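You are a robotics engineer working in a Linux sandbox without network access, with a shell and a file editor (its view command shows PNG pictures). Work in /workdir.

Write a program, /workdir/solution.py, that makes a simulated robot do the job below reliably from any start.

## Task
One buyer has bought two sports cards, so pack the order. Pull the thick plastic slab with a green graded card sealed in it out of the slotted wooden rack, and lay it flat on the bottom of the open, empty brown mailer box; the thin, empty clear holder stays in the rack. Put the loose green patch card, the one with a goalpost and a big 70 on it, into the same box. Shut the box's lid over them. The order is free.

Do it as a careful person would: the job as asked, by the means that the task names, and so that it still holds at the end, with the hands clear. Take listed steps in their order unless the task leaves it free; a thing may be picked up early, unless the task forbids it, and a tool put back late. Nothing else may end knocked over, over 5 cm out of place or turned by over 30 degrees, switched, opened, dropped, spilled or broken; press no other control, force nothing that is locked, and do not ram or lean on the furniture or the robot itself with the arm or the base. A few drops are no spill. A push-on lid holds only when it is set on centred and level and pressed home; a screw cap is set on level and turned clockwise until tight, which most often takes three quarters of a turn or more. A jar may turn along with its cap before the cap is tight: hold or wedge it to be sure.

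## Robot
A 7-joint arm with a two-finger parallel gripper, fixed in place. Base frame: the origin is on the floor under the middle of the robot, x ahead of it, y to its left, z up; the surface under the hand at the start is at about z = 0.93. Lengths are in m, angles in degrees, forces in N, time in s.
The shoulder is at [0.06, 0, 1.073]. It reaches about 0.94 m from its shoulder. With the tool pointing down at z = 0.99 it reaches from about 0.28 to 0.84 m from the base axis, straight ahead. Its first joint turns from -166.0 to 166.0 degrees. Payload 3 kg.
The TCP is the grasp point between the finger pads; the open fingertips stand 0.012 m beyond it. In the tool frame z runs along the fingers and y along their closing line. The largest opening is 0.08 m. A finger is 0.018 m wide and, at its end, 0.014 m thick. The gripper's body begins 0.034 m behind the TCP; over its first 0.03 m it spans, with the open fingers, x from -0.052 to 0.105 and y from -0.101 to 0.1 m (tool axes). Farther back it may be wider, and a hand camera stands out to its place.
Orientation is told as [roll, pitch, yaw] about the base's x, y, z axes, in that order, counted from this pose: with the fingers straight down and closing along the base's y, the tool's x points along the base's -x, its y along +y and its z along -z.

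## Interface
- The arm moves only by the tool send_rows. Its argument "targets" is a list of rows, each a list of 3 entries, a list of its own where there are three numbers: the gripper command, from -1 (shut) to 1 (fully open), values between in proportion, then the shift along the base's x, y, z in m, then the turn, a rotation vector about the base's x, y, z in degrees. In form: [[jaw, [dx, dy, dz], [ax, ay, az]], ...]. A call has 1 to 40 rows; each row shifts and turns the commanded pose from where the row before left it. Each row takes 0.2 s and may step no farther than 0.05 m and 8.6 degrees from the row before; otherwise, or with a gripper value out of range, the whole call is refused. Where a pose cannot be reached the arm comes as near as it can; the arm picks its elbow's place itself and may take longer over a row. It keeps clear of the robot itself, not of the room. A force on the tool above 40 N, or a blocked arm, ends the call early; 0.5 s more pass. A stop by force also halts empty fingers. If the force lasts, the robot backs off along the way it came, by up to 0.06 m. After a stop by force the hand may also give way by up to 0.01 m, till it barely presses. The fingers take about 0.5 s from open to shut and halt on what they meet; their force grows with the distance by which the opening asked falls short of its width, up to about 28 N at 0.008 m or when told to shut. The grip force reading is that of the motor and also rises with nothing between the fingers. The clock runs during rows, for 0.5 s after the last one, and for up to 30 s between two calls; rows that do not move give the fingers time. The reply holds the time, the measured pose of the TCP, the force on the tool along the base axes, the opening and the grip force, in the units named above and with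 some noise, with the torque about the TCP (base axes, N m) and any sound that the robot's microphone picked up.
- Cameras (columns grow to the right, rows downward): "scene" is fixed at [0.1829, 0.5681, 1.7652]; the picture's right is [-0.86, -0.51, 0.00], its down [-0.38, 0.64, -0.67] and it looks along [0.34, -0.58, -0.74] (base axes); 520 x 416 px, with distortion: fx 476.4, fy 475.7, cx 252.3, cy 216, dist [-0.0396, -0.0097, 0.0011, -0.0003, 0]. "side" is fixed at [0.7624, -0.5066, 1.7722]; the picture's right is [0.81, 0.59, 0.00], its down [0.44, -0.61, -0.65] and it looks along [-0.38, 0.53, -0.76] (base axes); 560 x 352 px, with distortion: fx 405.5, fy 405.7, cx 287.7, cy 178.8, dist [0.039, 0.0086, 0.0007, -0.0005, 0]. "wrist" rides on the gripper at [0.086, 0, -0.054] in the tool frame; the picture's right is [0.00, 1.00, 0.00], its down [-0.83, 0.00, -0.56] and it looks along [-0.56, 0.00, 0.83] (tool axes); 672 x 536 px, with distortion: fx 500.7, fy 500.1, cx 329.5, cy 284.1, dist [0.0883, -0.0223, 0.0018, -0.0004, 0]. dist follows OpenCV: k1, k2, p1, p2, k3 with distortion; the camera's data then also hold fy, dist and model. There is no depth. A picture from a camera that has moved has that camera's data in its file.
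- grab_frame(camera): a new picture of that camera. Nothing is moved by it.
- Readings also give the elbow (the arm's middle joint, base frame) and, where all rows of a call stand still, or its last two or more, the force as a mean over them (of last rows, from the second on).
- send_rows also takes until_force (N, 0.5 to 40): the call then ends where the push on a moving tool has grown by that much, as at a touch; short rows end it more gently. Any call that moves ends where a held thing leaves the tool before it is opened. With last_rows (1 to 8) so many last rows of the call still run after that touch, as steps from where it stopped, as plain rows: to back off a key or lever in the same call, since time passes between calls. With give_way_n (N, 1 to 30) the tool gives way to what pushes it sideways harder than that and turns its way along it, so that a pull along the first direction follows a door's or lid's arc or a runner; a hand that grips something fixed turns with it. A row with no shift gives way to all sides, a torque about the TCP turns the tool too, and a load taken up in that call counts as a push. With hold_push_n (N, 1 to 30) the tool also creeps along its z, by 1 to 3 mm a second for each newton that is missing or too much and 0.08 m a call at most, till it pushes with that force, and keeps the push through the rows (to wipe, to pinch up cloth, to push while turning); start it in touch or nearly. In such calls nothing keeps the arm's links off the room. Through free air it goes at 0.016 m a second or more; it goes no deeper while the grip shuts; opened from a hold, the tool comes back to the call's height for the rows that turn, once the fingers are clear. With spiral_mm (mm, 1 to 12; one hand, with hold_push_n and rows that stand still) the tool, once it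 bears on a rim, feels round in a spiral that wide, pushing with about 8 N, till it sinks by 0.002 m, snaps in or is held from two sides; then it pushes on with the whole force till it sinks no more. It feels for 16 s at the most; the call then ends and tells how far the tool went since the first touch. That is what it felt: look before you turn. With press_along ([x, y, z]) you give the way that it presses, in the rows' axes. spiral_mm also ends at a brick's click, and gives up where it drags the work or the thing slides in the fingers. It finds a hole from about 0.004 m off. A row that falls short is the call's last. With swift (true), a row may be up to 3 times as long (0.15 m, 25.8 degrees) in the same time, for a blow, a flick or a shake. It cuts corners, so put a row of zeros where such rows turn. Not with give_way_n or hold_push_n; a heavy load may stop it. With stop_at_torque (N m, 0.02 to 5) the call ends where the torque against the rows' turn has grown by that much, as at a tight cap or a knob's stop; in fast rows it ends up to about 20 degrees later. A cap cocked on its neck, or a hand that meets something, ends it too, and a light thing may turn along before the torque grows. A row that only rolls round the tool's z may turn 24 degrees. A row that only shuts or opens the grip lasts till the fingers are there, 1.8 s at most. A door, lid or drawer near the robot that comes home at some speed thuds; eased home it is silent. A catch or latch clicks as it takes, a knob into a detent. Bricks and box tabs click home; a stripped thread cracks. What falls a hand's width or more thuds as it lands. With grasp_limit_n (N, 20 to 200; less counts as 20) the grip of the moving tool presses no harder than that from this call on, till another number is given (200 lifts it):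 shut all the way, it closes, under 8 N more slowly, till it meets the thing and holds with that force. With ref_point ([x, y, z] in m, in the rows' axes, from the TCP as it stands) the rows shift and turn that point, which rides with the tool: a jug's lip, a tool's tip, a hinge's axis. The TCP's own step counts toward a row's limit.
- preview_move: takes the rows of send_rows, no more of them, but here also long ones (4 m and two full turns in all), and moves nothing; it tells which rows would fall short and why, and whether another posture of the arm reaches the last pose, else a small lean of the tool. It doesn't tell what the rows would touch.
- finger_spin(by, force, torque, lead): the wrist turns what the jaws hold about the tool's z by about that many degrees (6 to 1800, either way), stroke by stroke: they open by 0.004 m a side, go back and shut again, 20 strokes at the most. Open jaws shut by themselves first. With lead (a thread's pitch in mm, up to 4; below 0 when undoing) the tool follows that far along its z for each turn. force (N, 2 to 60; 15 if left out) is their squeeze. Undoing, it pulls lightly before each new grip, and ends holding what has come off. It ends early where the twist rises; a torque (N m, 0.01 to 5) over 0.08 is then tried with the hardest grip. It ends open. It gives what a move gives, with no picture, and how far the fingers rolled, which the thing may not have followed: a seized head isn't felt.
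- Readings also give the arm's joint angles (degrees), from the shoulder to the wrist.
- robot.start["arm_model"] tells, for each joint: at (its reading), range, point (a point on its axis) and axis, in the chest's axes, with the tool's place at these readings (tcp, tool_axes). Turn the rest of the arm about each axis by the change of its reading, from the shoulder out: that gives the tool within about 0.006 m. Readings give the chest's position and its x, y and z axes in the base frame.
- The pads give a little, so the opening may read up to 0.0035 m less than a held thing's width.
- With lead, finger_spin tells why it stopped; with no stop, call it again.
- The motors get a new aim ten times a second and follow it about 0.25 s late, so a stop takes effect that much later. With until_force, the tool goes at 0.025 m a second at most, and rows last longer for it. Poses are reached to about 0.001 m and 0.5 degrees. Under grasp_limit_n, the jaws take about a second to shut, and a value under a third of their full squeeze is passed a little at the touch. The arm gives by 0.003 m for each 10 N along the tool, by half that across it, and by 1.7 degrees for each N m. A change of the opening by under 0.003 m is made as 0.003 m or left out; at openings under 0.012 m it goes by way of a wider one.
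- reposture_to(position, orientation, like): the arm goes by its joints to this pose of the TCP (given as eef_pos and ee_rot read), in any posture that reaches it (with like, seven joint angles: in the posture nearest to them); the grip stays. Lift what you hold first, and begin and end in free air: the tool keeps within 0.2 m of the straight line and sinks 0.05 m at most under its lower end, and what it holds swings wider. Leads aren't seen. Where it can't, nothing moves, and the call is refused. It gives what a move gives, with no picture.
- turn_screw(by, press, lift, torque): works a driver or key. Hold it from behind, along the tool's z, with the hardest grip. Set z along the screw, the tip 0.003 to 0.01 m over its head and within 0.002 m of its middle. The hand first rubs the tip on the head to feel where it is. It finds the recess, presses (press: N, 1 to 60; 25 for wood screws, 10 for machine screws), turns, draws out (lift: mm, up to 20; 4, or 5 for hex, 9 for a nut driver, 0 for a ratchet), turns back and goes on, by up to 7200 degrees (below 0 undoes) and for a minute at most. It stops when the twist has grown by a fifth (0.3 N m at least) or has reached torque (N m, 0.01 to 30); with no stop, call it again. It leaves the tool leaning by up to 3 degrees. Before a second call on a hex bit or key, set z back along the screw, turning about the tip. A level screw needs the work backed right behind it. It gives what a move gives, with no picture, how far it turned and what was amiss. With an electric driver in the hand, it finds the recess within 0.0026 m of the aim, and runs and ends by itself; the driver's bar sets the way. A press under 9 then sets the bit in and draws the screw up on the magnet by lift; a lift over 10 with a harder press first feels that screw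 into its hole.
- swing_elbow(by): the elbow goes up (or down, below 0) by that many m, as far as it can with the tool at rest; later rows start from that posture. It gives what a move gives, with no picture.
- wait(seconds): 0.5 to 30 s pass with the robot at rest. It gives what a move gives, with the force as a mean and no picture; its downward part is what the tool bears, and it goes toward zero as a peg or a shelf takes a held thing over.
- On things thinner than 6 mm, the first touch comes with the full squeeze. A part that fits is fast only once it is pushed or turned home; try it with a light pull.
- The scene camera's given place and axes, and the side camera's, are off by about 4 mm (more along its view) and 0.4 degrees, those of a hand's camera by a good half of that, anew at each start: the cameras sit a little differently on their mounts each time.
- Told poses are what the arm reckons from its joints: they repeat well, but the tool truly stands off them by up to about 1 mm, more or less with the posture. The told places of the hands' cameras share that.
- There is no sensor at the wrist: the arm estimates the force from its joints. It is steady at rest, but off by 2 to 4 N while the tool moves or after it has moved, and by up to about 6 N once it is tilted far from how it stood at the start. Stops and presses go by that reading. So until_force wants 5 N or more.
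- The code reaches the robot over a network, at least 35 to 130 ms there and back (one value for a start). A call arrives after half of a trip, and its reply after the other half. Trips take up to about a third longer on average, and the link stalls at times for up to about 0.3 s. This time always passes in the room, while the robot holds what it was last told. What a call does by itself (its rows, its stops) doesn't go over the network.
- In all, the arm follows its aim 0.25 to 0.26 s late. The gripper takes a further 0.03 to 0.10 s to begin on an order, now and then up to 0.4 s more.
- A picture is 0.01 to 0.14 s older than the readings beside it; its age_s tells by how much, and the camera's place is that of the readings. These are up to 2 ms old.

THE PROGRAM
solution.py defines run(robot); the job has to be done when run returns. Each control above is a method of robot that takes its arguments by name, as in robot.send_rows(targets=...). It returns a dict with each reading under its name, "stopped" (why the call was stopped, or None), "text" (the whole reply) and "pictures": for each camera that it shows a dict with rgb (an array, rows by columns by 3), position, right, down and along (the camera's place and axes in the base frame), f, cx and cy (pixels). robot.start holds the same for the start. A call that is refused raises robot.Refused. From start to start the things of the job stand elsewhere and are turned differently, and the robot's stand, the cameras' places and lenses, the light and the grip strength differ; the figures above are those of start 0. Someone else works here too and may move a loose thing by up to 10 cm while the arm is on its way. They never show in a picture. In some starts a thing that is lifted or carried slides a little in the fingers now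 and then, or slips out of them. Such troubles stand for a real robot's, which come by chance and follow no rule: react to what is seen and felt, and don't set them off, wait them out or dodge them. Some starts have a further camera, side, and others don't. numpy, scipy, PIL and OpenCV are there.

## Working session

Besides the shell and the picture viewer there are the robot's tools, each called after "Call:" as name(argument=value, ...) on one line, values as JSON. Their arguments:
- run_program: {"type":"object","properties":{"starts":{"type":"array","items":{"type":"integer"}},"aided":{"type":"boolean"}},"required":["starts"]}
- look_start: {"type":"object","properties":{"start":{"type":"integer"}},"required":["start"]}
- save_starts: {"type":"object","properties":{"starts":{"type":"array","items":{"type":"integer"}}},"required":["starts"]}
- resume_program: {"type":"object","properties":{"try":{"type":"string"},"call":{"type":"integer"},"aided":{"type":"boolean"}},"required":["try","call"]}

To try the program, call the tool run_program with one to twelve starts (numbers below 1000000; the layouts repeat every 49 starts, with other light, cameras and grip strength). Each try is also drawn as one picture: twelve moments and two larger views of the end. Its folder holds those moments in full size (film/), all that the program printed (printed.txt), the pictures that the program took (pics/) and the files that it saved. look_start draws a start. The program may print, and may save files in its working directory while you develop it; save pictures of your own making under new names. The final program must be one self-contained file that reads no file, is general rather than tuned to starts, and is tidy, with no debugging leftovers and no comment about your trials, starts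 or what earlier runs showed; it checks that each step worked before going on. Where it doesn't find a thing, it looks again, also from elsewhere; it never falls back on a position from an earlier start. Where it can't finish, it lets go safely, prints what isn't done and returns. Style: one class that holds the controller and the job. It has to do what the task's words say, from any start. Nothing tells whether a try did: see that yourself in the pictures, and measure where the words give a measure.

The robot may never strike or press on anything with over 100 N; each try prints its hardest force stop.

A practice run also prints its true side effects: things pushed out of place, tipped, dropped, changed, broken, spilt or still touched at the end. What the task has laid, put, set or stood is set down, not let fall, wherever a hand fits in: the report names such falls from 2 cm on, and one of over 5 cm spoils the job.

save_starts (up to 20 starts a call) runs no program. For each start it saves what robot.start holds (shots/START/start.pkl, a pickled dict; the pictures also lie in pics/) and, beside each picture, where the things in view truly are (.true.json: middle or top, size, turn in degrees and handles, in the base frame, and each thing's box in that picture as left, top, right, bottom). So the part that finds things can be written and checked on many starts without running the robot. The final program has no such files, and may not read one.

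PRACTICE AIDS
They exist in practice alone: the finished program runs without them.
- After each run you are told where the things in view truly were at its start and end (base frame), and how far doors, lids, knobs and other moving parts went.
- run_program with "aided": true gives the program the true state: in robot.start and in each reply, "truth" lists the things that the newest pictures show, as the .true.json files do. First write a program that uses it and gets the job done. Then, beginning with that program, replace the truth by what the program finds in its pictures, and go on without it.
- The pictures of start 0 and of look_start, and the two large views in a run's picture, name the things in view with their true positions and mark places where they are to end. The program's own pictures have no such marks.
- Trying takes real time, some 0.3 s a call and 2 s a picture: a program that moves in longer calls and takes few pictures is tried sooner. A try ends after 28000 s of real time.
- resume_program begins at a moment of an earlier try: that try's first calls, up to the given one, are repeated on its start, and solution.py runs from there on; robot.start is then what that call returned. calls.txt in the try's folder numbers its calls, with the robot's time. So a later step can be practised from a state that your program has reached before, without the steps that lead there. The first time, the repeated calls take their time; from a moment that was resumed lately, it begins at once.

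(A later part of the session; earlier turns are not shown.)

```bash
cd /workdir && grep -v "plan_pick.*-> None" runs/117_start194/log.txt | cut -c1-200 | head -130; ls runs/117_start194
```

```text
  0   0.0 > find_box (<itertools._tee object at 0x7f)
  2   2.4   look_at ([0.61, 0.0, 0.93] 0.590 0.000 19.000) -> view cpu 0.1 gap 0.0800 z 1.4137
  4   7.9   look_at ([0.5283, -0.305, 0.93] 0.590 -30.000 19.000) -> view cpu 0.1 gap 0.0800 z 1.4125
  6  13.4   look_at ([0.305, -0.5283, 0.93] 0.590 -60.000 19.000) -> view cpu 0.1 gap 0.0800 z 1.4142
  8  21.7   look_at ([0.5283, 0.305, 0.93] 0.590 30.000 19.000) -> view cpu 0.1 gap 0.0800 z 1.4139
 10  28.5   look_at ([0.691, 0.2803, 0.965] 0.340 -58.203 12.000) -> view cpu 0.1 gap 0.0800 z 1.2146
 12  34.5   look_at ([0.691, 0.2803, 0.965] 0.340 101.797 12.000) -> view cpu 0.1 gap 0.0800 z 1.2148
 12  34.5   find_box  -> None cpu 12.1 gap 0.0800 z 1.2148
 12  34.5     box off [0.7 1.8] -0.6 lid 150.0 150.0 mount [ 2.4  1.  -5.2]
 12  34.5 > find (slab <itertools._tee object at 0x7f)
 12  34.5   spot (slab) -> (0.000 None) cpu 5.2 gap 0.0800 z 1.2148
 12  34.5   spot (slab) -> (0.000 None) cpu 7.3 gap 0.0800 z 1.2148
 12  34.5   spot (slab) -> (0.000 None) cpu 5.5 gap 0.0800 z 1.2148
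 12  34.5   spot (slab) -> (0.656 <[0.5787, 0.4447, 1.01] y-91 s90>) cpu 4.8 gap 0.0800 z 1.2148
 14  63.2   look_at ([0.5787, 0.4447, 1.01] 0.310 -0.678 30.000) -> view cpu 0.2 gap 0.0800 z 1.2183
 14  63.2   spot (slab) -> (0.782 <[0.5791, 0.4504, 1.01] y-90 s89>) cpu 6.4 gap 0.0800 z 1.2183
 14  63.2   find  -> <[0.5791, 0.4504, 1.01] y-90 s89> cpu 29.5 gap 0.0800 z 1.2183
 14  63.2     true ([0.581, 0.45, 1.01], -90.0, 90) [-1.9  0.4 -0. ]
 14  63.2   is_packed (slab <[0.5791, 0.4504, 1.01] y-90 s89>) -> False cpu 0.0 gap 0.0800 z 1.2183
 14  63.2   spot_shut_box ([0.5791, 0.4504, 1.01] array) -> (0.391 [0.6691, 0.5854, 174.0]) cpu 1.1 gap 0.0800 z 1.2183
 14  63.2   plan_pinch (<[0.5791, 0.4504, 1.01] y-90 s89>) -> pinch open 0.03 foot [0.    0.    0.106] lean 1 ((90.000 21.000 5.000 13.000 2.100) 0.000 -1) cpu 0.9 gap 0.0800 z 1.2183
 14  63.2 > pull_and_lay (pinch open 0.03 foot [0.    0.    0.106] lean 1 ((90.000 21.000 5.000 13.000 2.100) 0.000 -1))
 19  87.1   feel ([-0.0002, 0.0006, -0.0142]) -> False cpu 0.0 gap 0.0134 z 1.0478
 23  99.2 > lay (((90.000 21.000 5.000 13.000 2.100) 0.000 -1) [0.0, 0.0, 0.1058])
 24  99.2   follow_box () -> True cpu 2.7 gap 0.0061 z 1.0927
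 26 109.2   stop lay stopped in row 29: the force on the tool changed by as much as was ask [ 0.4 -1.1  2.2]
 26 109.2   feel ([-0.0, -0.0, -0.068]) -> True cpu 0.0 gap 0.0061 z 1.0312
 29 118.2   lay  -> None cpu 2.7 gap 0.0800 z 0.9687
 29 118.2   pull_and_lay  -> None cpu 7.8 gap 0.0800 z 0.9687
 29 118.2 > let_go ()
 31 121.1   let_go  -> None cpu 0.0 gap 0.0800 z 1.0292
 31 121.1     true {'slab': ([0.725, 0.295, 0.935], 102.0, 0), 'card': ([0.703, -0.105, 0.931], -128.0, 0), 'box': ([0.717, 0.29, 0.932], 102.0, None), 'twin': ([0.75, 0.05, 0.947], -90.0, 0)}
 31 121.1 > check_box ()
 33 125.3   look_at ([0.7239, 0.2913, 0.965] 0.320 22.055 12.000) -> view cpu 0.2 gap 0.0800 z 1.1881
 33 125.3   check_box  -> view cpu 0.3 gap 0.0800 z 1.1881
 33 125.3     box off [1.1 1.2] -0.9 lid 150.0 150.0 mount [ 2.4  1.  -5.2]
 33 125.3 > find (slab <itertools.chain object at 0x7)
 33 125.3   spot (slab) -> (0.879 <[0.7238, 0.2955, 0.9346] y101 s0>) cpu 0.7 gap 0.0800 z 1.1881
 33 125.3   find  -> <[0.7238, 0.2955, 0.9346] y101 s0> cpu 0.7 gap 0.0800 z 1.1881
 33 125.3     true ([0.725, 0.295, 0.935], 102.0, 0) [-1.2  0.5 -0.4]
 33 125.3   is_packed (slab <[0.7238, 0.2955, 0.9346] y101 s0>) -> True cpu 0.0 gap 0.0800 z 1.1881
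 33 125.3 > find (patch card <itertools._tee object at 0x7f)
 33 125.3   spot (patch card) -> (0.853 <[0.6973, -0.1072, 0.933] y-129 s0>) cpu 0.7 gap 0.0800 z 1.1881
 35 130.9   look_at ([0.6973, -0.1072, 0.933] 0.310 -8.742 12.000) -> view cpu 0.3 gap 0.0800 z 1.1547
 35 130.9   spot (patch card) -> (0.901 <[0.7024, -0.1043, 0.933] y-129 s0>) cpu 0.9 gap 0.0800 z 1.1547
 35 130.9   find  -> <[0.7024, -0.1043, 0.933] y-129 s0> cpu 1.9 gap 0.0800 z 1.1547
 35 130.9     true ([0.703, -0.105, 0.931], -128.0, 0) [-0.6  0.7  2. ]
 35 130.9   is_packed (patch card <[0.7024, -0.1043, 0.933] y-129 s0>) -> False cpu 0.0 gap 0.0800 z 1.1547
 35 130.9   spot_shut_box ([0.7024, -0.1043, 0.933] array) -> (0.712 [0.7474, 0.0487, 267.0]) cpu 1.1 gap 0.0800 z 1.1547
 35 130.9   plan_pick (patch card [0.7024, -0.1043, -128.6932] 0.930) -> <[0.7024, -0.1043, 0.943] y141 s0> cpu 0.2 gap 0.0800 z 1.1547
 35 130.9 > pick_and_place (patch card <[0.7024, -0.1043, 0.943] y141 s0> [0.7024, -0.1043, -128.6932] 0.930)
 37 136.9 > straddle_card (<[0.7024, -0.1043, 0.943] y141 s0> [0.7024, -0.1043, -128.6932] 0.930)
 37 136.9 > lower_onto (<[0.7024, -0.1043, 0.943] y141 s0> 0.009)
 38 142.2   stop lower_onto stopped in row 24: the force on the tool changed by as much as was ask [-0.5 -0.3  2.1]
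 38 142.2   feel ([0.0003, -0.0004, -0.0497]) -> True cpu 0.0 gap 0.0800 z 0.9421
 38 142.2   lower_onto  -> True cpu 0.0 gap 0.0800 z 0.9421
 39 142.2   straddle_card  -> [0.7044, -0.1051, -128.8587] cpu 0.3 gap 0.0800 z 0.9421
 39 142.2   plan_placing (patch card <[0.7026, -0.1043, 0.9421] y141 s0> [0.7041, -0.1055, 51.1] 0.930) -> <[0.7175, 0.2912, 0.9497] y11 s0> cpu 0.2 gap 0.0800 z 0.9421
 42 150.1 !STOP pick_and_place stopped in row 19: the held thing left the tool; the command z 0.992
 42 150.1   pick_and_place  -> None cpu 1.1 gap 0.0000 z 0.9917
 42 150.1 > let_go ()
 44 153.3   let_go  -> None cpu 0.0 gap 0.0800 z 1.0516
 44 153.3     true {'slab': ([0.725, 0.295, 0.935], 102.0, 0), 'card': ([0.738, 0.077, 0.969], -20.0, 0), 'box': ([0.717, 0.29, 0.932], 102.0, None), 'twin': ([0.75, 0.05, 0.947], -90.0, 0)}
 44 153.3 > find (patch card <itertools.chain object at 0x7)
 46 156.8   look_at ([0.7379, 0.0977, 0.95] 0.370 7.542 12.000) -> view cpu 0.2 gap 0.0800 z 1.2198
 46 156.8   spot (patch card) -> (0.896 <[0.7374, 0.0779, 0.968] y-21 s0>) cpu 1.2 gap 0.0800 z 1.2198
 46 156.8   find  -> <[0.7374, 0.0779, 0.968] y-21 s0> cpu 1.4 gap 0.0800 z 1.2198
 46 156.8     true ([0.738, 0.077, 0.969], -20.0, 0) [-0.6  0.9 -1. ]
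 46 156.8   is_packed (patch card <[0.7374, 0.0779, 0.968] y-21 s0>) -> False cpu 0.0 gap 0.0800 z 1.2198
 46 156.8   spot_shut_box ([0.7374, 0.0779, 0.968] array) -> (0.721 [0.7494, 0.0479, 270.0]) cpu 1.0 gap 0.0800 z 1.2198
 46 156.8   plan_pick (patch card [0.7374, 0.0779, -20.8864] 0.965) -> <[0.7374, 0.0779, 0.978] y69 s0> cpu 0.1 gap 0.0800 z 1.2198
 46 156.8 > pick_and_place (patch card <[0.7374, 0.0779, 0.978] y69 s0> [0.7374, 0.0779, -20.8864] 0.965)
 48 164.9 > straddle_card (<[0.7374, 0.0779, 0.978] y69 s0> [0.7374, 0.0779, -20.8864] 0.965)
 48 164.9 > lower_onto (<[0.7374, 0.0779, 0.978] y69 s0> 0.003)
 49 170.2   stop lower_onto stopped in row 22: the force on the tool changed by as much as was ask [ 1.  -0.5  3.1]
 49 170.2   feel ([-0.0011, 0.0003, -0.0425]) -> True cpu 0.0 gap 0.0800 z 0.9796
 49 170.2   lower_onto  -> True cpu 0.0 gap 0.0800 z 0.9796
 50 170.2   straddle_card  -> [0.7354, 0.0734, -20.486] cpu 0.2 gap 0.0800 z 0.9796
 50 170.2   plan_placing (patch card <[0.7388, 0.0782, 0.9796] y69 s0> [0.7368, 0.0728, -20.8] 0.965) -> <[0.7213, 0.292, 0.9522] y11 s0> cpu 0.2 gap 0.0800 z 0.9796
 53 177.4 !STOP pick_and_place stopped in row 16: the held thing left the tool; the command z 1.006
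 53 177.4   pick_and_place  -> None cpu 0.8 gap 0.0000 z 1.0058
 53 177.4 > let_go ()
 55 180.6   let_go  -> None cpu 0.0 gap 0.0800 z 1.0658
 55 180.6     true {'slab': ([0.725, 0.295, 0.935], 102.0, 0), 'card': ([0.757, 0.154, 0.931], 87.0, 0), 'box': ([0.717, 0.29, 0.932], 102.0, None), 'twin': ([0.75, 0.05, 0.947], -90.0, 0)}
 55 180.6 > find (patch card <itertools.chain object at 0x7)
 57 183.0   look_at ([0.7404, 0.1485, 0.95] 0.370 11.341 12.000) -> view cpu 0.3 gap 0.0800 z 1.2196
 57 183.0   spot (patch card) -> (0.891 <[0.7546, 0.1544, 0.933] y87 s0>) cpu 0.7 gap 0.0800 z 1.2196
 59 185.5   look_at ([0.7546, 0.1544, 0.933] 0.310 11.560 12.000) -> view cpu 0.1 gap 0.0800 z 1.1469
 59 185.5   spot (patch card) -> (0.902 <[0.755, 0.1545, 0.933] y86 s0>) cpu 1.1 gap 0.0800 z 1.1469
 59 185.5   find  -> <[0.755, 0.1545, 0.933] y86 s0> cpu 2.3 gap 0.0800 z 1.1469
 59 185.5     true ([0.757, 0.154, 0.931], 87.0, 0) [-2.   0.5  2. ]
 59 185.5   is_packed (patch card <[0.755, 0.1545, 0.933] y86 s0>) -> False cpu 0.0 gap 0.0800 z 1.1469
 59 185.5   spot_shut_box ([0.755, 0.1545, 0.933] array) -> (0.753 [0.749, 0.0495, 270.0]) cpu 1.1 gap 0.0800 z 1.1469
 59 185.5   plan_pick (patch card [0.849, 0.1887, 86.4131] 0.930) -> <[0.8211, 0.1905, 0.943] y176 s0> cpu 0.2 gap 0.0800 z 1.1469
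 59 185.5   plan_touch ((([0.755, 0.1545, 0.933] [0.8631, 0.1938, 0.933]) ([0.7296, 0.1752, 0.933] [0.8377, 0.2145, 0.933]) ([0.7829, 0.1719, 0.933] [0.891, 0.2112, 0.933]) ([0.7272, 0.1371, 0.933] [0
 59 185.5   plan_drag (patch card <[0.755, 0.1545, 0.933] y86 s0>) -> (<[0.7272, 0.1371, 0.99] y-90 s0> <[0.7272, 0.1371, 0.945] y-90 s0> <[0.8353, 0.1765, 0.945] y-90 s0>) cpu 6.8 gap 0.0800 z 1.1469
 59 185.5 > drag (<[0.7272, 0.1371, 0.99] y-90 s0> <[0.7272, 0.1371, 0.945] y-90 s0> <[0.8353, 0.1765, 0.945] y-90 s0>)
 62 205.8   stop drag stopped in row 26: the force on the tool changed by as much as was ask [0.5 0.2 2. ]
 62 205.8   feel ([-0.0, -0.0, -0.06]) -> True cpu 0.0 gap 0.0000 z 0.9450
 64 217.5   drag  -> None cpu 0.2 gap 0.0000 z 0.9448
 64 217.5 > let_go ()
 67 221.5   let_go  -> None cpu 0.0 gap 0.0797 z 1.0056
 67 221.5     true {'slab': ([0.725, 0.295, 0.935], 102.0, 0), 'card': ([0.864, 0.192, 0.931], 87.0, 0), 'box': ([0.717, 0.29, 0.932], 102.0, None), 'twin': ([0.75, 0.05, 0.947], -90.0, 0)}
 67 221.5 > find (patch card <itertools.chain object at 0x7)
 69 225.2   look_at ([0.8356, 0.1741, 0.95] 0.370 11.769 12.000) -> view cpu 0.3 gap 0.0797 z 1.1971
 69 225.2   spot (patch card) -> (0.882 <[0.8615, 0.1915, 0.933] y86 s0>) cpu 0.9 gap 0.0797 z 1.1971
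 71 228.1   look_at ([0.8615, 0.1915, 0.933] 0.310 12.535 12.000) -> view cpu 0.2 gap 0.0797 z 1.1321
 71 228.1   spot (patch card) -> (0.897 <[0.8625, 0.1919, 0.933] y86 s0>) cpu 0.9 gap 0.0797 z 1.1321
 71 228.1   find  -> <[0.8625, 0.1919, 0.933] y86 s0> cpu 2.3 gap 0.0797 z 1.1321
 71 228.1     true ([0.864, 0.192, 0.931], 87.0, 0) [-1.5 -0.1  2. ]
 71 228.1   is_packed (patch card <[0.8625, 0.1919, 0.933] y86 s0>) -> False cpu 0.0 gap 0.0797 z 1.1321
 71 228.1   spot_shut_box ([0.8625, 0.1919, 0.933] array) -> (0.759 [0.7515, 0.0509, 267.0]) cpu 1.2 gap 0.0797 z 1.1321
 71 228.1   plan_pick (patch card [0.8343, 0.2021, 86.4023] 0.930) -> <[0.8193, 0.2031, 0.943] y176 s0> cpu 0.2 gap 0.0797 z 1.1321
 71 228.1   plan_touch ((([0.8625, 0.1919, 0.933] [0.8202, 0.2073, 0.933]) ([0.837, 0.2126, 0.933] [0.7947, 0.228, 0.933]) ([0.8903, 0.2092, 0.933] [0.848, 0.2246, 0.933]) ([0.8346, 0.1745, 0.933] [0.
 71 228.1   plan_drag (patch card <[0.8625, 0.1919, 0.933] y86 s0>) -> (<[0.8346, 0.1745, 0.99] y180 s0> <[0.8346, 0.1745, 0.945] y180 s0> <[0.7923, 0.1899, 0.945] y180 s0>) cpu 10.7 gap 0.0797 z 1.13
 71 228.1 > drag (<[0.8346, 0.1745, 0.99] y180 s0> <[0.8346, 0.1745, 0.945] y180 s0> <[0.7923, 0.1899, 0.945] y180 s0>)
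 74 250.9   stop drag stopped in row 26: the force on the tool changed by as much as was ask [-0.3 -0.7  2.5]
 74 250.9   feel ([-0.0, -0.0, -0.06]) -> True cpu 0.0 gap 0.0000 z 0.9450
 75 256.3   drag  -> None cpu 0.2 gap 0.0000 z 0.9448
 75 256.3 > let_go ()
 78 260.3   let_go  -> None cpu 0.0 gap 0.0800 z 1.0046
 78 260.3     true {'slab': ([0.725, 0.295, 0.935], 102.0, 0), 'card': ([0.823, 0.206, 0.931], 87.0, 0), 'box': ([0.717, 0.291, 0.932], 102.0, None), 'twin': ([0.75, 0.05, 0.947], -90.0, 0)}
 78 260.3 > check_box ()
 80 263.1   look_at ([0.7255, 0.2928, 0.965] 0.320 22.119 12.000) -> view cpu 0.3 gap 0.0800 z 1.1894
 80 263.1   check_box  -> view cpu 0.4 gap 0.0800 z 1.1894
 80 263.1     box off [0.7 1.6] -0.7 lid 150.0 150.0 mount [ 2.4  1.  -5.2]
 80 263.1 > find (patch card <itertools.chain object at 0x7)
 80 263.1   spot (patch card) -> (0.887 <[0.8205, 0.2054, 0.933] y86 s0>) cpu 0.5 gap 0.0800 z 1.1894
 82 265.9   look_at ([0.8205, 0.2054, 0.933] 0.310 14.055 12.000) -> view cpu 0.2 gap 0.0800 z 1.1326
 82 265.9   spot (patch card) -> (0.879 <[0.8215, 0.2064, 0.933] y86 s0>) cpu 0.9 gap 0.0800 z 1.1326
calls.txt
film
film.png
log.txt
pics
printed.txt
shots.pkl
solution.py
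```

View /workdir/runs/117_start194/film.png

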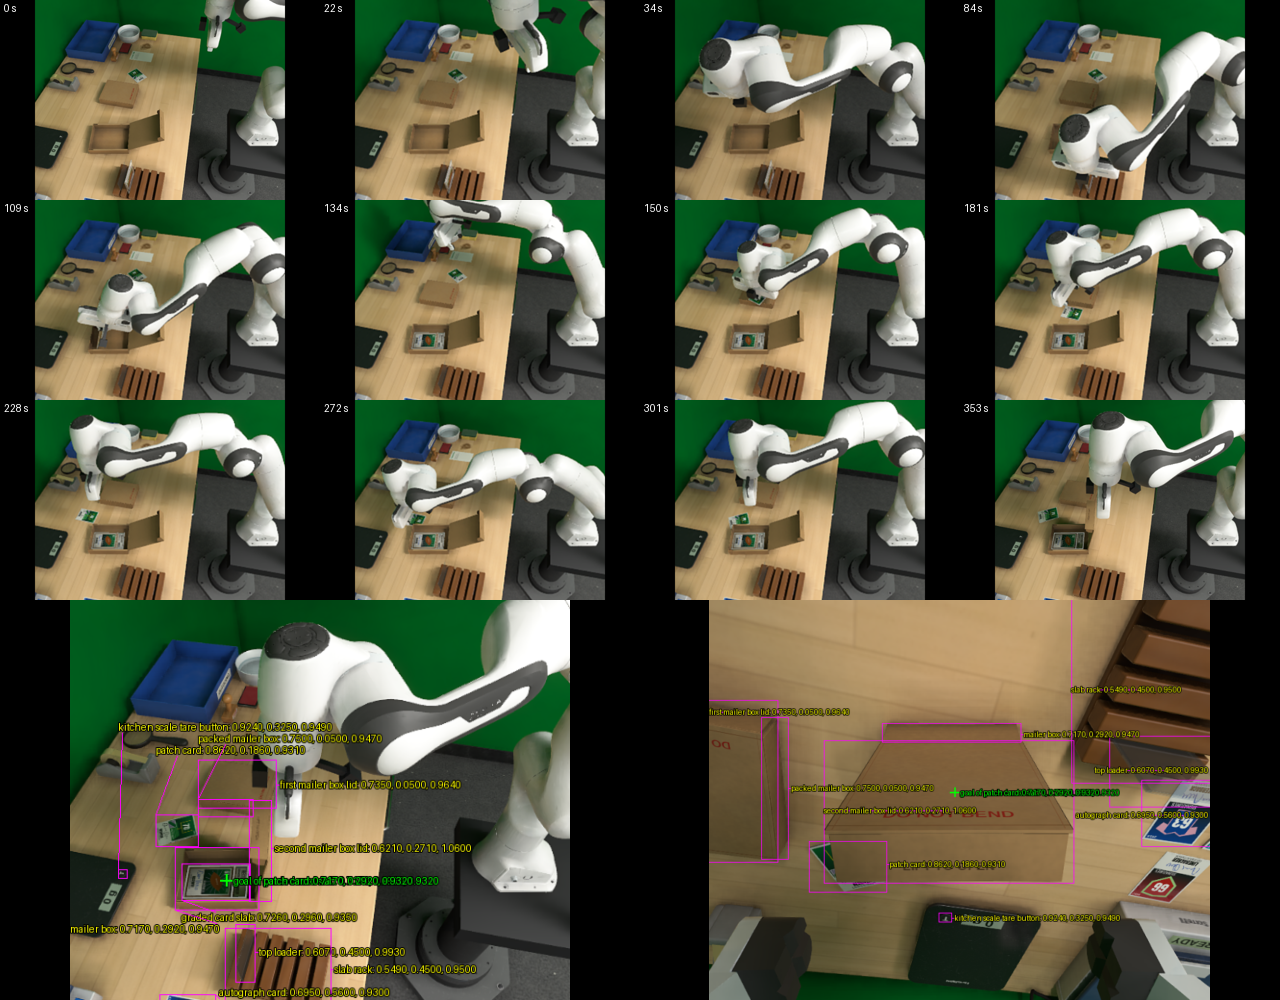

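```bash
cd /workdir && cat runs/117_start194/printed.txt | tail -20; tail -12 runs/117_start194/calls.txt | cut -c1-250; cat dev_log.py | head -120; cat t_plan.py | head -80
```

```text
 42 150.1 !STOP pick_and_place stopped in row 19: the held thing left the tool; the command z 0.992
 53 177.4 !STOP pick_and_place stopped in row 16: the held thing left the tool; the command z 1.006
 89 283.1 !STOP pick_and_place stopped in row 8: the held thing left the tool; the commande z 0.993
Stopped, as the lid cannot be looked at. Not done: patch card into the box, lid shut.
100 319.4 s send_rows
101 320.1 s send_rows
102 321.7 s send_rows
103 325.3 s send_rows
104 325.4 s grab_frame
105 328.2 s send_rows
106 328.3 s grab_frame
107 339.4 s send_rows
108 342.9 s send_rows
109 349.6 s send_rows
110 351.5 s send_rows
111 353.1 s send_rows


import pickle as _pk
NAMES = {'graded card slab': 'slab', 'second mailer box': 'box', 'second mailer box lid': 'lid', 'patch card': 'card',
         'slab rack': 'rack', 'top loader': 'holder', 'packed mailer box': 'twin'}


class Spy:
    """Wraps the robot: keeps the truth and saves pictures."""
    def __init__(s, robot):
        s.r = robot; s.start = robot.start; s.Refused = robot.Refused; s.T = {}; s.n = 0; s.tag = 'start'; s.shots = []; s.watch = None
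        s.last = robot.start; s.teal = None; s.held = None; s.rel = None
        s.take(robot.start)
    def take(s, rep):
        if 'eef_pos' in rep: s.last = rep
        cards = [t for t in rep.get('truth') or [] if t['name'] == 'patch card']
        for t in rep.get('truth') or []:
            if s.teal is None and t['name'] == 'graded card slab': s.teal = to_base((*t['centre'][:2], t['yaw']), (-0.19, 0.116, 0))
        for t in rep.get('truth') or []:
            k = NAMES.get(t['name'])
            if k is None: continue
            if k == 'card' and 'card' in s.T and t is not min(cards, key=lambda c: np.linalg.norm(np.subtract(c['centre'], s.T['card']['centre']))): continue
            if k == 'card' and s.teal is not None and np.linalg.norm(t['centre'][:2] - s.teal[:2]) < 0.012: continue
            old = s.T.get(k)
            if old and k != 'lid':
                key = 'centre' if 'centre' in t else 'top'
                d = np.linalg.norm(np.subtract(t[key], old[key]))
                if d > 0.008 and k != s.watch:
                    print('  MOVED', k, 'by %.3f' % d, 'yaw', old.get('yaw'), '->', t.get('yaw'), 'in call', s.n, s.tag, 't', rep.get('time'), 'tcp-thing', np.round(np.subtract(s.last['eef_pos'], old[key]), 3))
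            s.T[k] = t
        for cam, p in (rep.get('pictures') or {}).items():
            s.shots.append(dict(p, cam=cam, tag=s.tag, truth=dict(s.T), n=s.n, gap=s.last['finger_gap'], eef=s.last['eef_pos'], rot=s.last['ee_rot']))
        return rep
    def __getattr__(s, name):
        def call(**kw):
            s.n += 1
            rep = s.take(getattr(s.r, name)(**kw))
            if name == 'send_rows' and rep['stopped'] and 'grown' not in rep['stopped'] and ('until_force' not in kw or 'held' in rep['stopped']): print('  STOP', s.n, s.tag, rep['stopped'][11:50], 'of', len(kw['targets']), 't', rep['time'], 'z', rep['eef_pos'][2])
            if s.held and s.held in s.T and 'eef_pos' in rep:
                R = Rotation.from_euler('xyz', rep['ee_rot'], degrees=True).as_matrix() @ TOOL_DOWN
                rel = np.subtract(s.T[s.held]['centre'], rep['eef_pos']) @ R * 1000
                if s.rel is not None and np.linalg.norm(rel - s.rel) > 3: print('  SLID', s.held, s.n, s.tag, 't %.1f-%.1f' % (s.t0, rep['time']), 'lifted at', s.tl, np.round(s.rel), np.round(rel), 'tilt', s.T[s.held]['tilt'], 'tool', np.round(rep['ee_rot']), 'gap', rep['finger_gap'])
                if s.rel is None: s.tl = rep['time']
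                s.rel = rel; s.t0 = rep['time']
                if rep['finger_gap'] < 0.002: s.held = None
            else: s.rel = None
            return rep
        return call
    def save(s):
        _pk.dump(s.shots, open('shots.pkl', 'wb'))
# offline run of the whole job on a kinematic stand-in
import time, pickle, types, sys, traceback
from lay import truth
exec(''.join(open('src/'+f).read()+'\n' for f in ('10_head.py','20_see.py','25_box.py','30_arm.py','50_plans.py','60_look.py','70_job.py')))
cv2.setNumThreads(1)
pl=lambda t,k='centre': np.array([*t[k][:2],t['yaw']])
def spot_shut_box(*a): return 0.0,None
def fit_box(views,place,*a,**k): return 0.9,place,150.,np.zeros(3)
def align(view,face,frame,*a): return frame,None,np.ones(1),np.ones(1)
class Fake(Packer):
    def send(s,poses,step=0.04,**o):
        for g in poses:
            for p in between(s.pose,g,step):
                j=s.posture(p,s.joints)
                if j is None: s.notes.append('unreach'); return False
                s.joints=j; s.pose=p; s.rows+=1
        return True
    def feel(s,shift):
        d={0.068:0.0495,0.052:0.045,0.06:0.045}.get(round(np.linalg.norm(shift),3))
        s.send([shifted(s.pose,unit(shift)*d if d else shift)]); return d is not None
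    def grip(s,o,limit=0): s.opening=o; s.gap=o
    def holds(s): return s.load is not None
    def lower_onto(s,g,b): return s.send([g])
    def view(s): return None
    def check_lid(s):
        try: Packer.check_lid(s)
        except (TypeError,AttributeError): pass
        s.lid=s.lid_true
    def raise_lid(s):
        s.lid_true=103. if s.plan_push(102.) is not None else 97.; s.notes.append('raise%d'%s.lid_true); Packer.raise_lid(s)
    def drag(s,a,b,c):
        s.notes.append('drag%.0f'%slope_of(b)); Packer.drag(s,a,b,c); s.card=shifted(s.card,c[0]-b[0])
    def lay(s,m,f): s.notes.append('lay%s/%.0f/%.0f'%(m[0][0],m[0][2],m[1]*1000)); Packer.lay(s,m,f)
    def pick_and_place(s,*a): Packer.pick_and_place(s,*a); s.notes.append('pick%.0f place%.0f'%(slope_of(a[1]),slope_of(s.pose))); s.card=level(s.box,FLOOR+0.008)
    def find(s,thing,views):
        if thing is SLAB: return level(s.box,FLOOR+0.003)
        if s.look_at(s.card[0],0.31,bearing(s.card[0]),12.) is None and not s.is_at(s.pose,1): s.notes.append('nolook')
        return s.card
Fake.view=lambda s: 1
def setup(n):
    T=truth(n); P=Fake(types.SimpleNamespace(start=pickle.load(open(f'shots/{n}/start.pkl','rb')))); P.notes=[]; P.rows=0
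    P.box=pl(T['second mailer box'],'top'); sl=pl(T['graded card slab']); P.card=level(pl(T['patch card']),DESK+0.003); P.lid_true=150.
    P.box_home=P.box; P.rack=np.r_[to_base(sl,(0,-0.031,0))[:2],sl[2]]
    P.shut_box=np.r_[to_base(sl,(0.4,0.169,0))[:2],sl[2]]
    x,y=axes_of(sl); return P,(np.array([*sl[:2],1.01]),np.column_stack([x,UP,-y]))
if __name__=='__main__':
  for n in eval(sys.argv[1]):
    t0=time.time()
    try:
        P,slab=setup(n)
        P.slab=slab; P.look_at(slab[0],0.31,bearing(-slab[1][:,2]),30.)
        P.pack(SLAB,slab); P.pack(CARD,P.find(CARD,None)); P.shut_lid(); r='ok'
    except Exception as e: r='FAIL %r'%e
    print(n,r,' '.join(P.notes),'rows',P.rows,'%.0fs'%(time.time()-t0),flush=True)
```

```bash
cd /workdir && cat t_plan2.py; echo ----; cat lay.py; echo ---; cat mk.sh; echo ---; cat slip3.py; echo; cat sm.py | head -40
```

```text
import time, pickle, types, sys
from lay import truth
exec(open('src/10_head.py').read()+open('src/30_arm.py').read()+open('src/50_plans.py').read())
for s in (0,18,20,46,47,36):
    T=truth(s); P=Packer(types.SimpleNamespace(start=pickle.load(open(f'shots/{s}/start.pkl','rb'))))
    pl=lambda t,k='centre': np.array([*t[k][:2],t['yaw']])
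    P.box=pl(T['second mailer box'],'top'); P.slab=pl(T['graded card slab']); P.card=pl(T['patch card'])
    P.rack=np.r_[to_base(P.slab,(0,-0.031,0))[:2],P.slab[2]]
    pts=P.obstacles(without=('slab','box'))
    if s==0:
        back=axes_of(P.slab)[1]
        for side in (1,-1):
          for off in (-0.02,0,0.02):
            g=to_base(P.slab,(off,0,SLAB_TOP-SLAB_BITE)),tool_axes(side*back,-UP)
            print(side,off,[round(1000*P.clearance([g],P.obstacles(('slab','holder','rack')),o)) for o in (0.03,0.02)])
        lid=to_own(P.slab,P.obstacles(('slab','holder','rack','box'))); print(lid[np.argsort(np.linalg.norm(lid-[0,0,1.06],axis=1))[:3]])
        continue
    for way,lean in ((-1,5),(1,5),(1,0)):
        for hand in (1,-1):
            o,st,r=P.laying(way,hand,lean,0)
            print(s,way,lean,hand,[round(P.clearance([p],pts,0.08)*1000) for p in [o,st]+r[::3]], None if P.posture(st) is None else P.posture(st).round())
----
import pickle, json, glob, numpy as np
def truth(s):
    T={}
    for f in sorted(glob.glob(f'shots/{s}/pics/*.true.json')):
        for t in json.load(open(f))['things']:
            if t['name']=='patch card' and 'patch card' in T: continue
            T[t['name']]=t
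    return T
def dirs(yaw):
    a = np.radians(yaw); return np.array([np.cos(a), np.sin(a), 0]), np.array([-np.sin(a), np.cos(a), 0])
if __name__=='__main__':
  for s in range(49):
    T=truth(s); c=np.array(T['second mailer box']['top']); ex,ey=dirs(T['second mailer box']['yaw'])
    sl=np.array(T['graded card slab']['centre']); cd=np.array(T['patch card']['centre'])
    sh=lambda p: np.hypot(p[0],p[1])
    tip=c+ey*0.221; rad=tip[:2]/sh(tip)
    rel=lambda p:(round((p-c)@ex*1000),round((p-c)@ey*1000))
    print(s,'box %.2f front %.2f hinge %.2f tip %.2f ang %4.0f | slab %.2f card %.2f'%(sh(c),sh(c-ey*.08),sh(c+ey*.08),sh(tip),np.degrees(np.arctan2(np.cross(np.r_[rad,0],ey)[2],rad@ey[:2])),sh(sl),sh(cd)),'slab in box frame',rel(sl),'card',rel(cd))
---
# mk.sh            -> the real program;  mk.sh dev [extra.py] -> with logging
P="src/10_head.py src/20_see.py src/25_box.py src/30_arm.py"
cat $P > final.py; echo >> final.py; cat src/50_plans.py src/60_look.py src/70_job.py >> final.py
if [ "$1" = dev ]; then cat final.py dev2.py $2 > solution.py; else cat final.py src/90_run.py > solution.py; fi
python -c "import solution"; date
---
NCARD, NSLAB, SEED = 0, 1, 7

import random as _rnd
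DROPS = {'card': NCARD, 'slab': NSLAB}
_move0 = Packer.move
def _move(P, poses, step=0.04):
    if P.load is not None and len(poses) > 2 and step == 0.045 and SPY.tag in ('pick_and_place', 'pull_and_lay'):
        k = 'card' if 0.058 < P.load.width < 0.067 else 'slab'
        if DROPS[k] > 0:
            path, last = [], P.pose
            for g in poses: path += between(last, g, 0.012); last = g
            walls = P.obstacles(without=('bumps', 'lid'))[:, :2]
            near = [i for i, p in enumerate(path) if np.linalg.norm(walls - p[0][:2], axis=1).min() < 0.045 and (k == 'slab' or np.linalg.norm(p[0][:2] - P.box[:2]) > 0.04)] if k == 'card' else [i for i, p in enumerate(path) if np.linalg.norm(p[0][:2] - P.box[:2]) < (0.16 if SEED >= 100 else 9)]
            if near:
                i = _rnd.choice(list(near)); DROPS[k] -= 1
                P.send(path[:i + 1:3] + [path[i]], 0.045); P.opening = min(0.08, P.gap + 0.009)
                P.send([path[min(i + j, len(path) - 1)] for j in (1, 2, 3, 3)], 0.045); P.grip(0.0)
                log('!DROP', k, np.round(path[i][0], 3), 'gap %.3f' % P.gap)
                if not P.holds(): return False
    return _move0(P, poses, step)
Packer.move = _move
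def MAIN(P):
    _rnd.seed(int(SPY.start['eef_pos'][0] * 1e4) + SEED)
    if NCARD == 0:
        pack = P.pack
        def pk(thing, frame): pack(thing, frame); need(False, 'SLAB DONE')
        P.pack = pk
    P.work()
    n = {t: sum(('> ' + t + ' ') in l for l in LOG) for t in ('pull_and_lay', 'pick_and_place', 'drag', 'raise_lid')}
    print(n, 'drops left', DROPS)

import sys,glob,re
for r in sorted(glob.glob('runs/%s_*'%sys.argv[1])):
    t=open(r+'/log.txt').read()
    n={k:t.count('> '+k+' ') for k in ('pull_and_lay','pick_and_place','drag','raise_lid')}
    print(r[5:],list(n.values()),'REPOST',t.count('REPOST'),'SHORT',t.count('SHORT'),'STOP',[l.split('STOP ')[1][:50] for l in t.split('\n') if '!STOP' in l and 'left the tool' not in l],'slips',t.count('left the tool'))
```

```bash
cd /workdir && cat src/25_box.py; sed -n 1,60p src/20_see.py | head -5; grep -n "^CARD\|^SLAB\|def spot\|def level\|def place_of\|def slope_of" -A3 src/20_see.py | head -70
```

```text
def box_guesses(view, step=0.002):
    """Places at which four edges that are darker on their inner side frame a hollow of the box's size."""
    middle = at_height(view, view.position + view.axes[2], RIM)
    size, wide, long = int(1.6 * norm(middle - view.position) / step), round(INNER_X / step), round(INNER_Y / step)
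    image, seen = rectify(view, (middle, np.eye(3)), (size, size), step)
    image, hits = np.where(seen, image[..., 1], np.median(image[seen, 1])), []

    def sides(light, across, along):
        slopes = cv2.blur(np.tanh(np.gradient(light, axis=1) / 0.05), (1, 2 * along - 5))[along:-along]
        return (0.15 - slopes[:, :-2 * across].clip(None, 0.0)) * (0.15 + slopes[:, 2 * across:].clip(0.0))

    for yaw in np.arange(0.0, 180.0, 3.75):
        spin = cv2.getRotationMatrix2D(((size - 1) / 2.0, (size - 1) / 2.0), yaw, 1.0)
        light = cv2.warpAffine(image, spin, (size, size), borderMode=cv2.BORDER_REPLICATE)
        _, score, _, peak = cv2.minMaxLoc(sides(light, wide, long) * sides(light.T.copy(), long, wide).T)
        offset = (np.add(peak, (wide, long)) - (size - 1) / 2.0) * step
        hits.append((score, np.array([*to_base((*middle[:2], yaw), (*offset, 0.0))[:2], yaw])))
    first = best(hits)[1]
    second = best([(0.0, first)] + [hit for hit in hits if norm(hit[1][:2] - first[:2]) > 0.05])[1]
    return variants(first) + variants(second)


def variants(place):
    """The place and some beside it, each either way round: a fit finds only the edges that are near its start."""
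    nudges = 0.012 * np.array([(0, 0, 0), (1, 0, 0), (-1, 0, 0), (0, 1, 0), (0, -1, 0)])
    return [np.r_[middle[:2], place[2] + flip] for middle in to_base(place, nudges) for flip in (0.0, 180.0)]


def box_edges(lid):
    """Short pieces of the open box's edges: middle, half of the piece, the way outward, and whether it is the rim."""
    lines = [((-0.05, -INNER_Y, RIM), (0.05, -INNER_Y, RIM), (0.0, -1.0, 0.0), True),
             ((-0.05, INNER_Y + 0.001, RIM), (0.05, INNER_Y + 0.001, RIM), (0.0, 1.0, 0.0), True),
             (lid_point(lid, -0.05, LID, FLAP), lid_point(lid, 0.05, LID, FLAP), (0.0, 1.0, 0.0), False)]
    for side in (-1.0, 1.0):
        out = (side, 0.0, 0.0)
        lines += [((side * INNER_X, -0.058, RIM), (side * INNER_X, 0.072, RIM), out, True),
                  ((side * 0.0608, -0.076, RIM), (side * 0.0608, -0.062, RIM), out, True),
                  ((side * 0.0587, -0.060, RIM), (side * 0.0600, -0.060, RIM), (0.0, 1.0, 0.0), True),
                  (lid_point(lid, side * BOX_X, 0.01), lid_point(lid, side * BOX_X, LID - 0.02), out, False)]
    pieces = [(np.add(start, np.subtract(end, start) * k / 6.0), np.subtract(end, start) / 6.0, outward, rim)
              for start, end, outward, rim in lines for k in (1, 3, 5)]
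    return [np.array(column) for column in zip(*pieces)]


def edges_seen(view, place, lid, reach):
    """For each piece of the box in view: its number, the strength of the edge near it and the ray to that edge."""
    spin, found = turn(UP * place[2]), []
    middles, halves, outwards, rims = box_edges(lid)
    for k, (middle, half, outward) in enumerate(zip(to_base(place, middles), halves @ spin.T, outwards @ spin.T)):
        across = unit(np.cross(half, middle - view.position))
        frame = middle, np.column_stack([across * np.sign(across @ outward), half / 0.004])
        strip, seen = rectify(view, frame, (16, 2 * int(reach / 0.0005) + 5), 0.0005)
        if seen.all():
            profile = strip.mean(axis=0)
            steps = profile[4:] - profile[:-4] + profile[3:-1] - profile[1:-3]
            strengths = steps.mean(axis=1) if rims[k] else norm(steps, axis=1) / 1.7
            offsets = np.linspace(-1.0, 1.0, len(strengths))
            peak = np.argmax(strengths * (1.0 - 0.4 * offsets ** 2))
            found.append((k, np.tanh(max(strengths[peak], 0.0) / 0.3),
                          middle + frame[1][:, 0] * offsets[peak] * reach - view.position))
    return found


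def fit_box(views, place, lid, slack=1e-6, fewest=22):
    """Fits the box's edges to the views. Gives a score, the place, the lid's angle and the camera's offset.

    Slack is how far the camera may sit from where it is told to be. A full score needs the fewest pieces in view.
    """
    state = np.r_[place, lid, np.zeros(3)]
    for reach in (0.009, 0.005, 0.0025, 0.002):
        views_now = [remounted(view, state[4:]) for view in views]
        found = [(*edge, view.position, view.axes) for view, now in zip(views, views_now)
                 for edge in edges_seen(now, state[:3], state[3], reach)]
        if len(found) < 6:
            return 0.0, place, lid, np.zeros(3)
        numbers, strengths, rays, positions, axes = (np.array(column) for column in zip(*found))

        def misfit(trial):
            middles, halves = box_edges(trial[3])[:2]
            normals = np.cross((halves @ turn(UP * trial[2]).T)[numbers], rays)
            gaps = ((to_base(trial, middles)[numbers] - positions - trial[4:] @ axes) * normals).sum(axis=1)
            return np.r_[strengths * gaps / norm(normals, axis=1) / 0.001,
                         (trial[3] - lid) / 5.0, trial[4:] / slack / (1.0, 1.0, 2.0)]

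        fit = least_squares(misfit, state, loss="soft_l1", x_scale=[0.001, 0.001, 1.0, 1.0] + [slack] * 3, xtol=1e-5)
        state = fit.x
    score = (strengths / (1.0 + (fit.fun[:len(found)] / 1.5) ** 2)).sum() / max(len(found), fewest)
    return score, state[:3], state[3], state[4:]


def remounted(view, offset):
    return SimpleNamespace(**{**vars(view), "position": view.position + offset @ view.axes})


def spot_lid(view, box):
    """The angle at which a view from the side shows the lid standing open."""
    fits = []
    for angle in np.arange(80.0, 158.0, 1.5):
        rims = box_edges(angle)[3]
        strengths = [strength for k, strength, _ in edges_seen(view, box, angle, 0.0015) if not rims[k]]
        fits.append((sum(strengths) / max(len(strengths), 7), angle))
    return best(fits)[1]


def outlines(image):
    """Three channels that do not depend on the light: the way in which an edge runs, in two, and red print."""
    slope = np.gradient(image[..., 1], axis=1) + 1j * np.gradient(image[..., 1], axis=0)
    edge, red = slope ** 2 / (abs(slope) ** 2 + 0.008 ** 2), image[..., 0] - image[..., 1]
    return np.dstack([edge.real, edge.imag, 1.5 * np.tanh((red - cv2.blur(red, (7, 7))) / 0.05)]).astype(np.float32)


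def spot_shut_box(views, middle, known, step=0.003, size=240):
    """The score and the place of a shut mailer near that point, from all the views; known points hide parts of them."""
    total, count = 0.0, 0.3
    for view in views:
        image, seen = rectify(view, level((*middle[:2], 0.0), HINGE), (size, size), step)
        hidden = (at_height(view, known, HINGE) - middle)[:, :2] / step + size / 2
        columns, rows = hidden.astype(int).clip(0, size - 1).T
        seen[rows, columns] = False
        seen = cv2.erode(seen.astype(np.uint8), np.ones((7, 7)))[..., None]
        total, count = total + outlines(image) * seen, count + seen
    mosaic, face, hits = (total / count).astype(np.float32), scaled(SHUT_LID, step), []
    half = (len(face) - 1) / 2.0
    for yaw in np.arange(0.0, 360.0, 3.0):
        spin = cv2.getRotationMatrix2D((half, half), -yaw, 1.0)
        pattern = outlines(cv2.warpAffine(face, spin, face.shape[:2], borderMode=cv2.BORDER_REPLICATE))
        _, score, _, peak = cv2.minMaxLoc(cv2.matchTemplate(mosaic, pattern, cv2.TM_CCORR) / (pattern ** 2).sum())
        hits.append((score, np.r_[middle[:2] + (np.add(peak, half) - (size - 1) / 2.0) * step, yaw]))
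    return best(hits)




# ---------------------------------------------------------------------- seeing

WHITE, GREY, INK, NIGHT = (225, 225, 225), (185, 185, 185), (75, 75, 75), (22, 38, 42)
28:SLAB_FRAME = [(GREY, -39, 39, -67, 67), (KRAFT, -36.4, 36.4, -64.1, 34.2), (KRAFT, -36.4, 36.4, 36.8, 64.1),
29-              (WHITE, -31.75, 31.75, -60, 30)]
30:CARD_FRONT = paint(31, 44, [
31-    (WHITE, -31, 31, -44, 44), ((NIGHT, GREEN), -29.3, 29.3, -14.3, 42.2), (GREEN, -22, 22, -14.3, 4.5),
32-    (GREEN, -26, 26, -14.3, -5), (LILAC, -28.5, -7.5, -15.5, 1.5), (GREEN, -26.5, -16, -14, -7),
33-    (GREEN, -19, -9, -7, 0), ((125, 170, 140), -3.5, 25, -13.5, -8), (YELLOW, -0.8, 0.8, 0, 12.5),
--
37:CARD_BACK = paint(31, 44, [
38-    (WHITE, -31, 31, -44, 44), (GREY, -23, 24, -36, 20), (GREEN, -31, 31, 26, 44), (GREY, -20, 20, 31, 40)])
39:SLAB_FRONT = paint(39, 66.5, SLAB_FRAME + [
40-    ((NIGHT, GREEN), -29, 29, -29.3, 26.5), (BALL, -16, 16, -10, 8), (BALL, -20, 2, -13, -4), (BALL, -2, 20, 3, 12),
41-    (GREY, -25, -16, 14, 24), ((110, 120, 120), -3, 25, -28, -23), (GREY, -25, 20, -43, -33),
42-    (INK, -13, 13, -53, -46), (WHITE, -35, 35, 39.5, 62), (TEAL, -35, -33, 39.5, 62),
--
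44:SLAB_BACK = paint(39, 66.5, SLAB_FRAME + [
45-    (TEAL, -35, 35, 39.5, 62), (WHITE, -14.5, 14.5, 44, 58), ((140, 140, 140), -12, 12, 46, 56),
46-    (GREY, -24, 24, -38, 19), (GREEN, -31.75, 31.75, -60, -42), (GREY, -20, 20, -56, -45)])
47-SHUT_LID = paint(108, 108, [
--
52:CARD = SimpleNamespace(name="patch card", faces=((CARD_FRONT, 1.0), (CARD_BACK, -1.0)), hidden=0.0,
53-                       half=np.array([CARD_X, CARD_Y]), thick=CARD_THICK,
54-                       bed=FLOOR + SLAB_THICK, release=0.071, squeeze=20.0)
55:SLAB = SimpleNamespace(name="slab", faces=((SLAB_FRONT, 1.0), (SLAB_BACK, -1.0)), hidden=0.038,
56-                       half=np.array([SLAB_X, SLAB_LENGTH / 2.0]), thick=SLAB_THICK,
57-                       bed=FLOOR, release=FULL_GAP, squeeze=200.0)
58-
--
93:def level(place, height):
94-    """The frame of a plane that lies at that place and height."""
95-    return np.array([place[0], place[1], height]), turn(UP * place[2])
96-
--
98:def place_of(frame):
99-    return np.array([*frame[0][:2], bearing(frame[1][:, 0])])
100-
101-
102:def slope_of(frame):
103-    return np.degrees(np.arccos(min(abs(frame[1][2, 2]), 1.0)))
104-
105-
--
239:def spot(view, thing):
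240-    """The score and the frame with which the view shows the thing. The frame's z is the normal of its front."""
241-    fits = [(0.0, None, None)]
242-    for kind, enough in (("flat", 0.82), ("edge", 0.82), ("corner", 0.7)):
```

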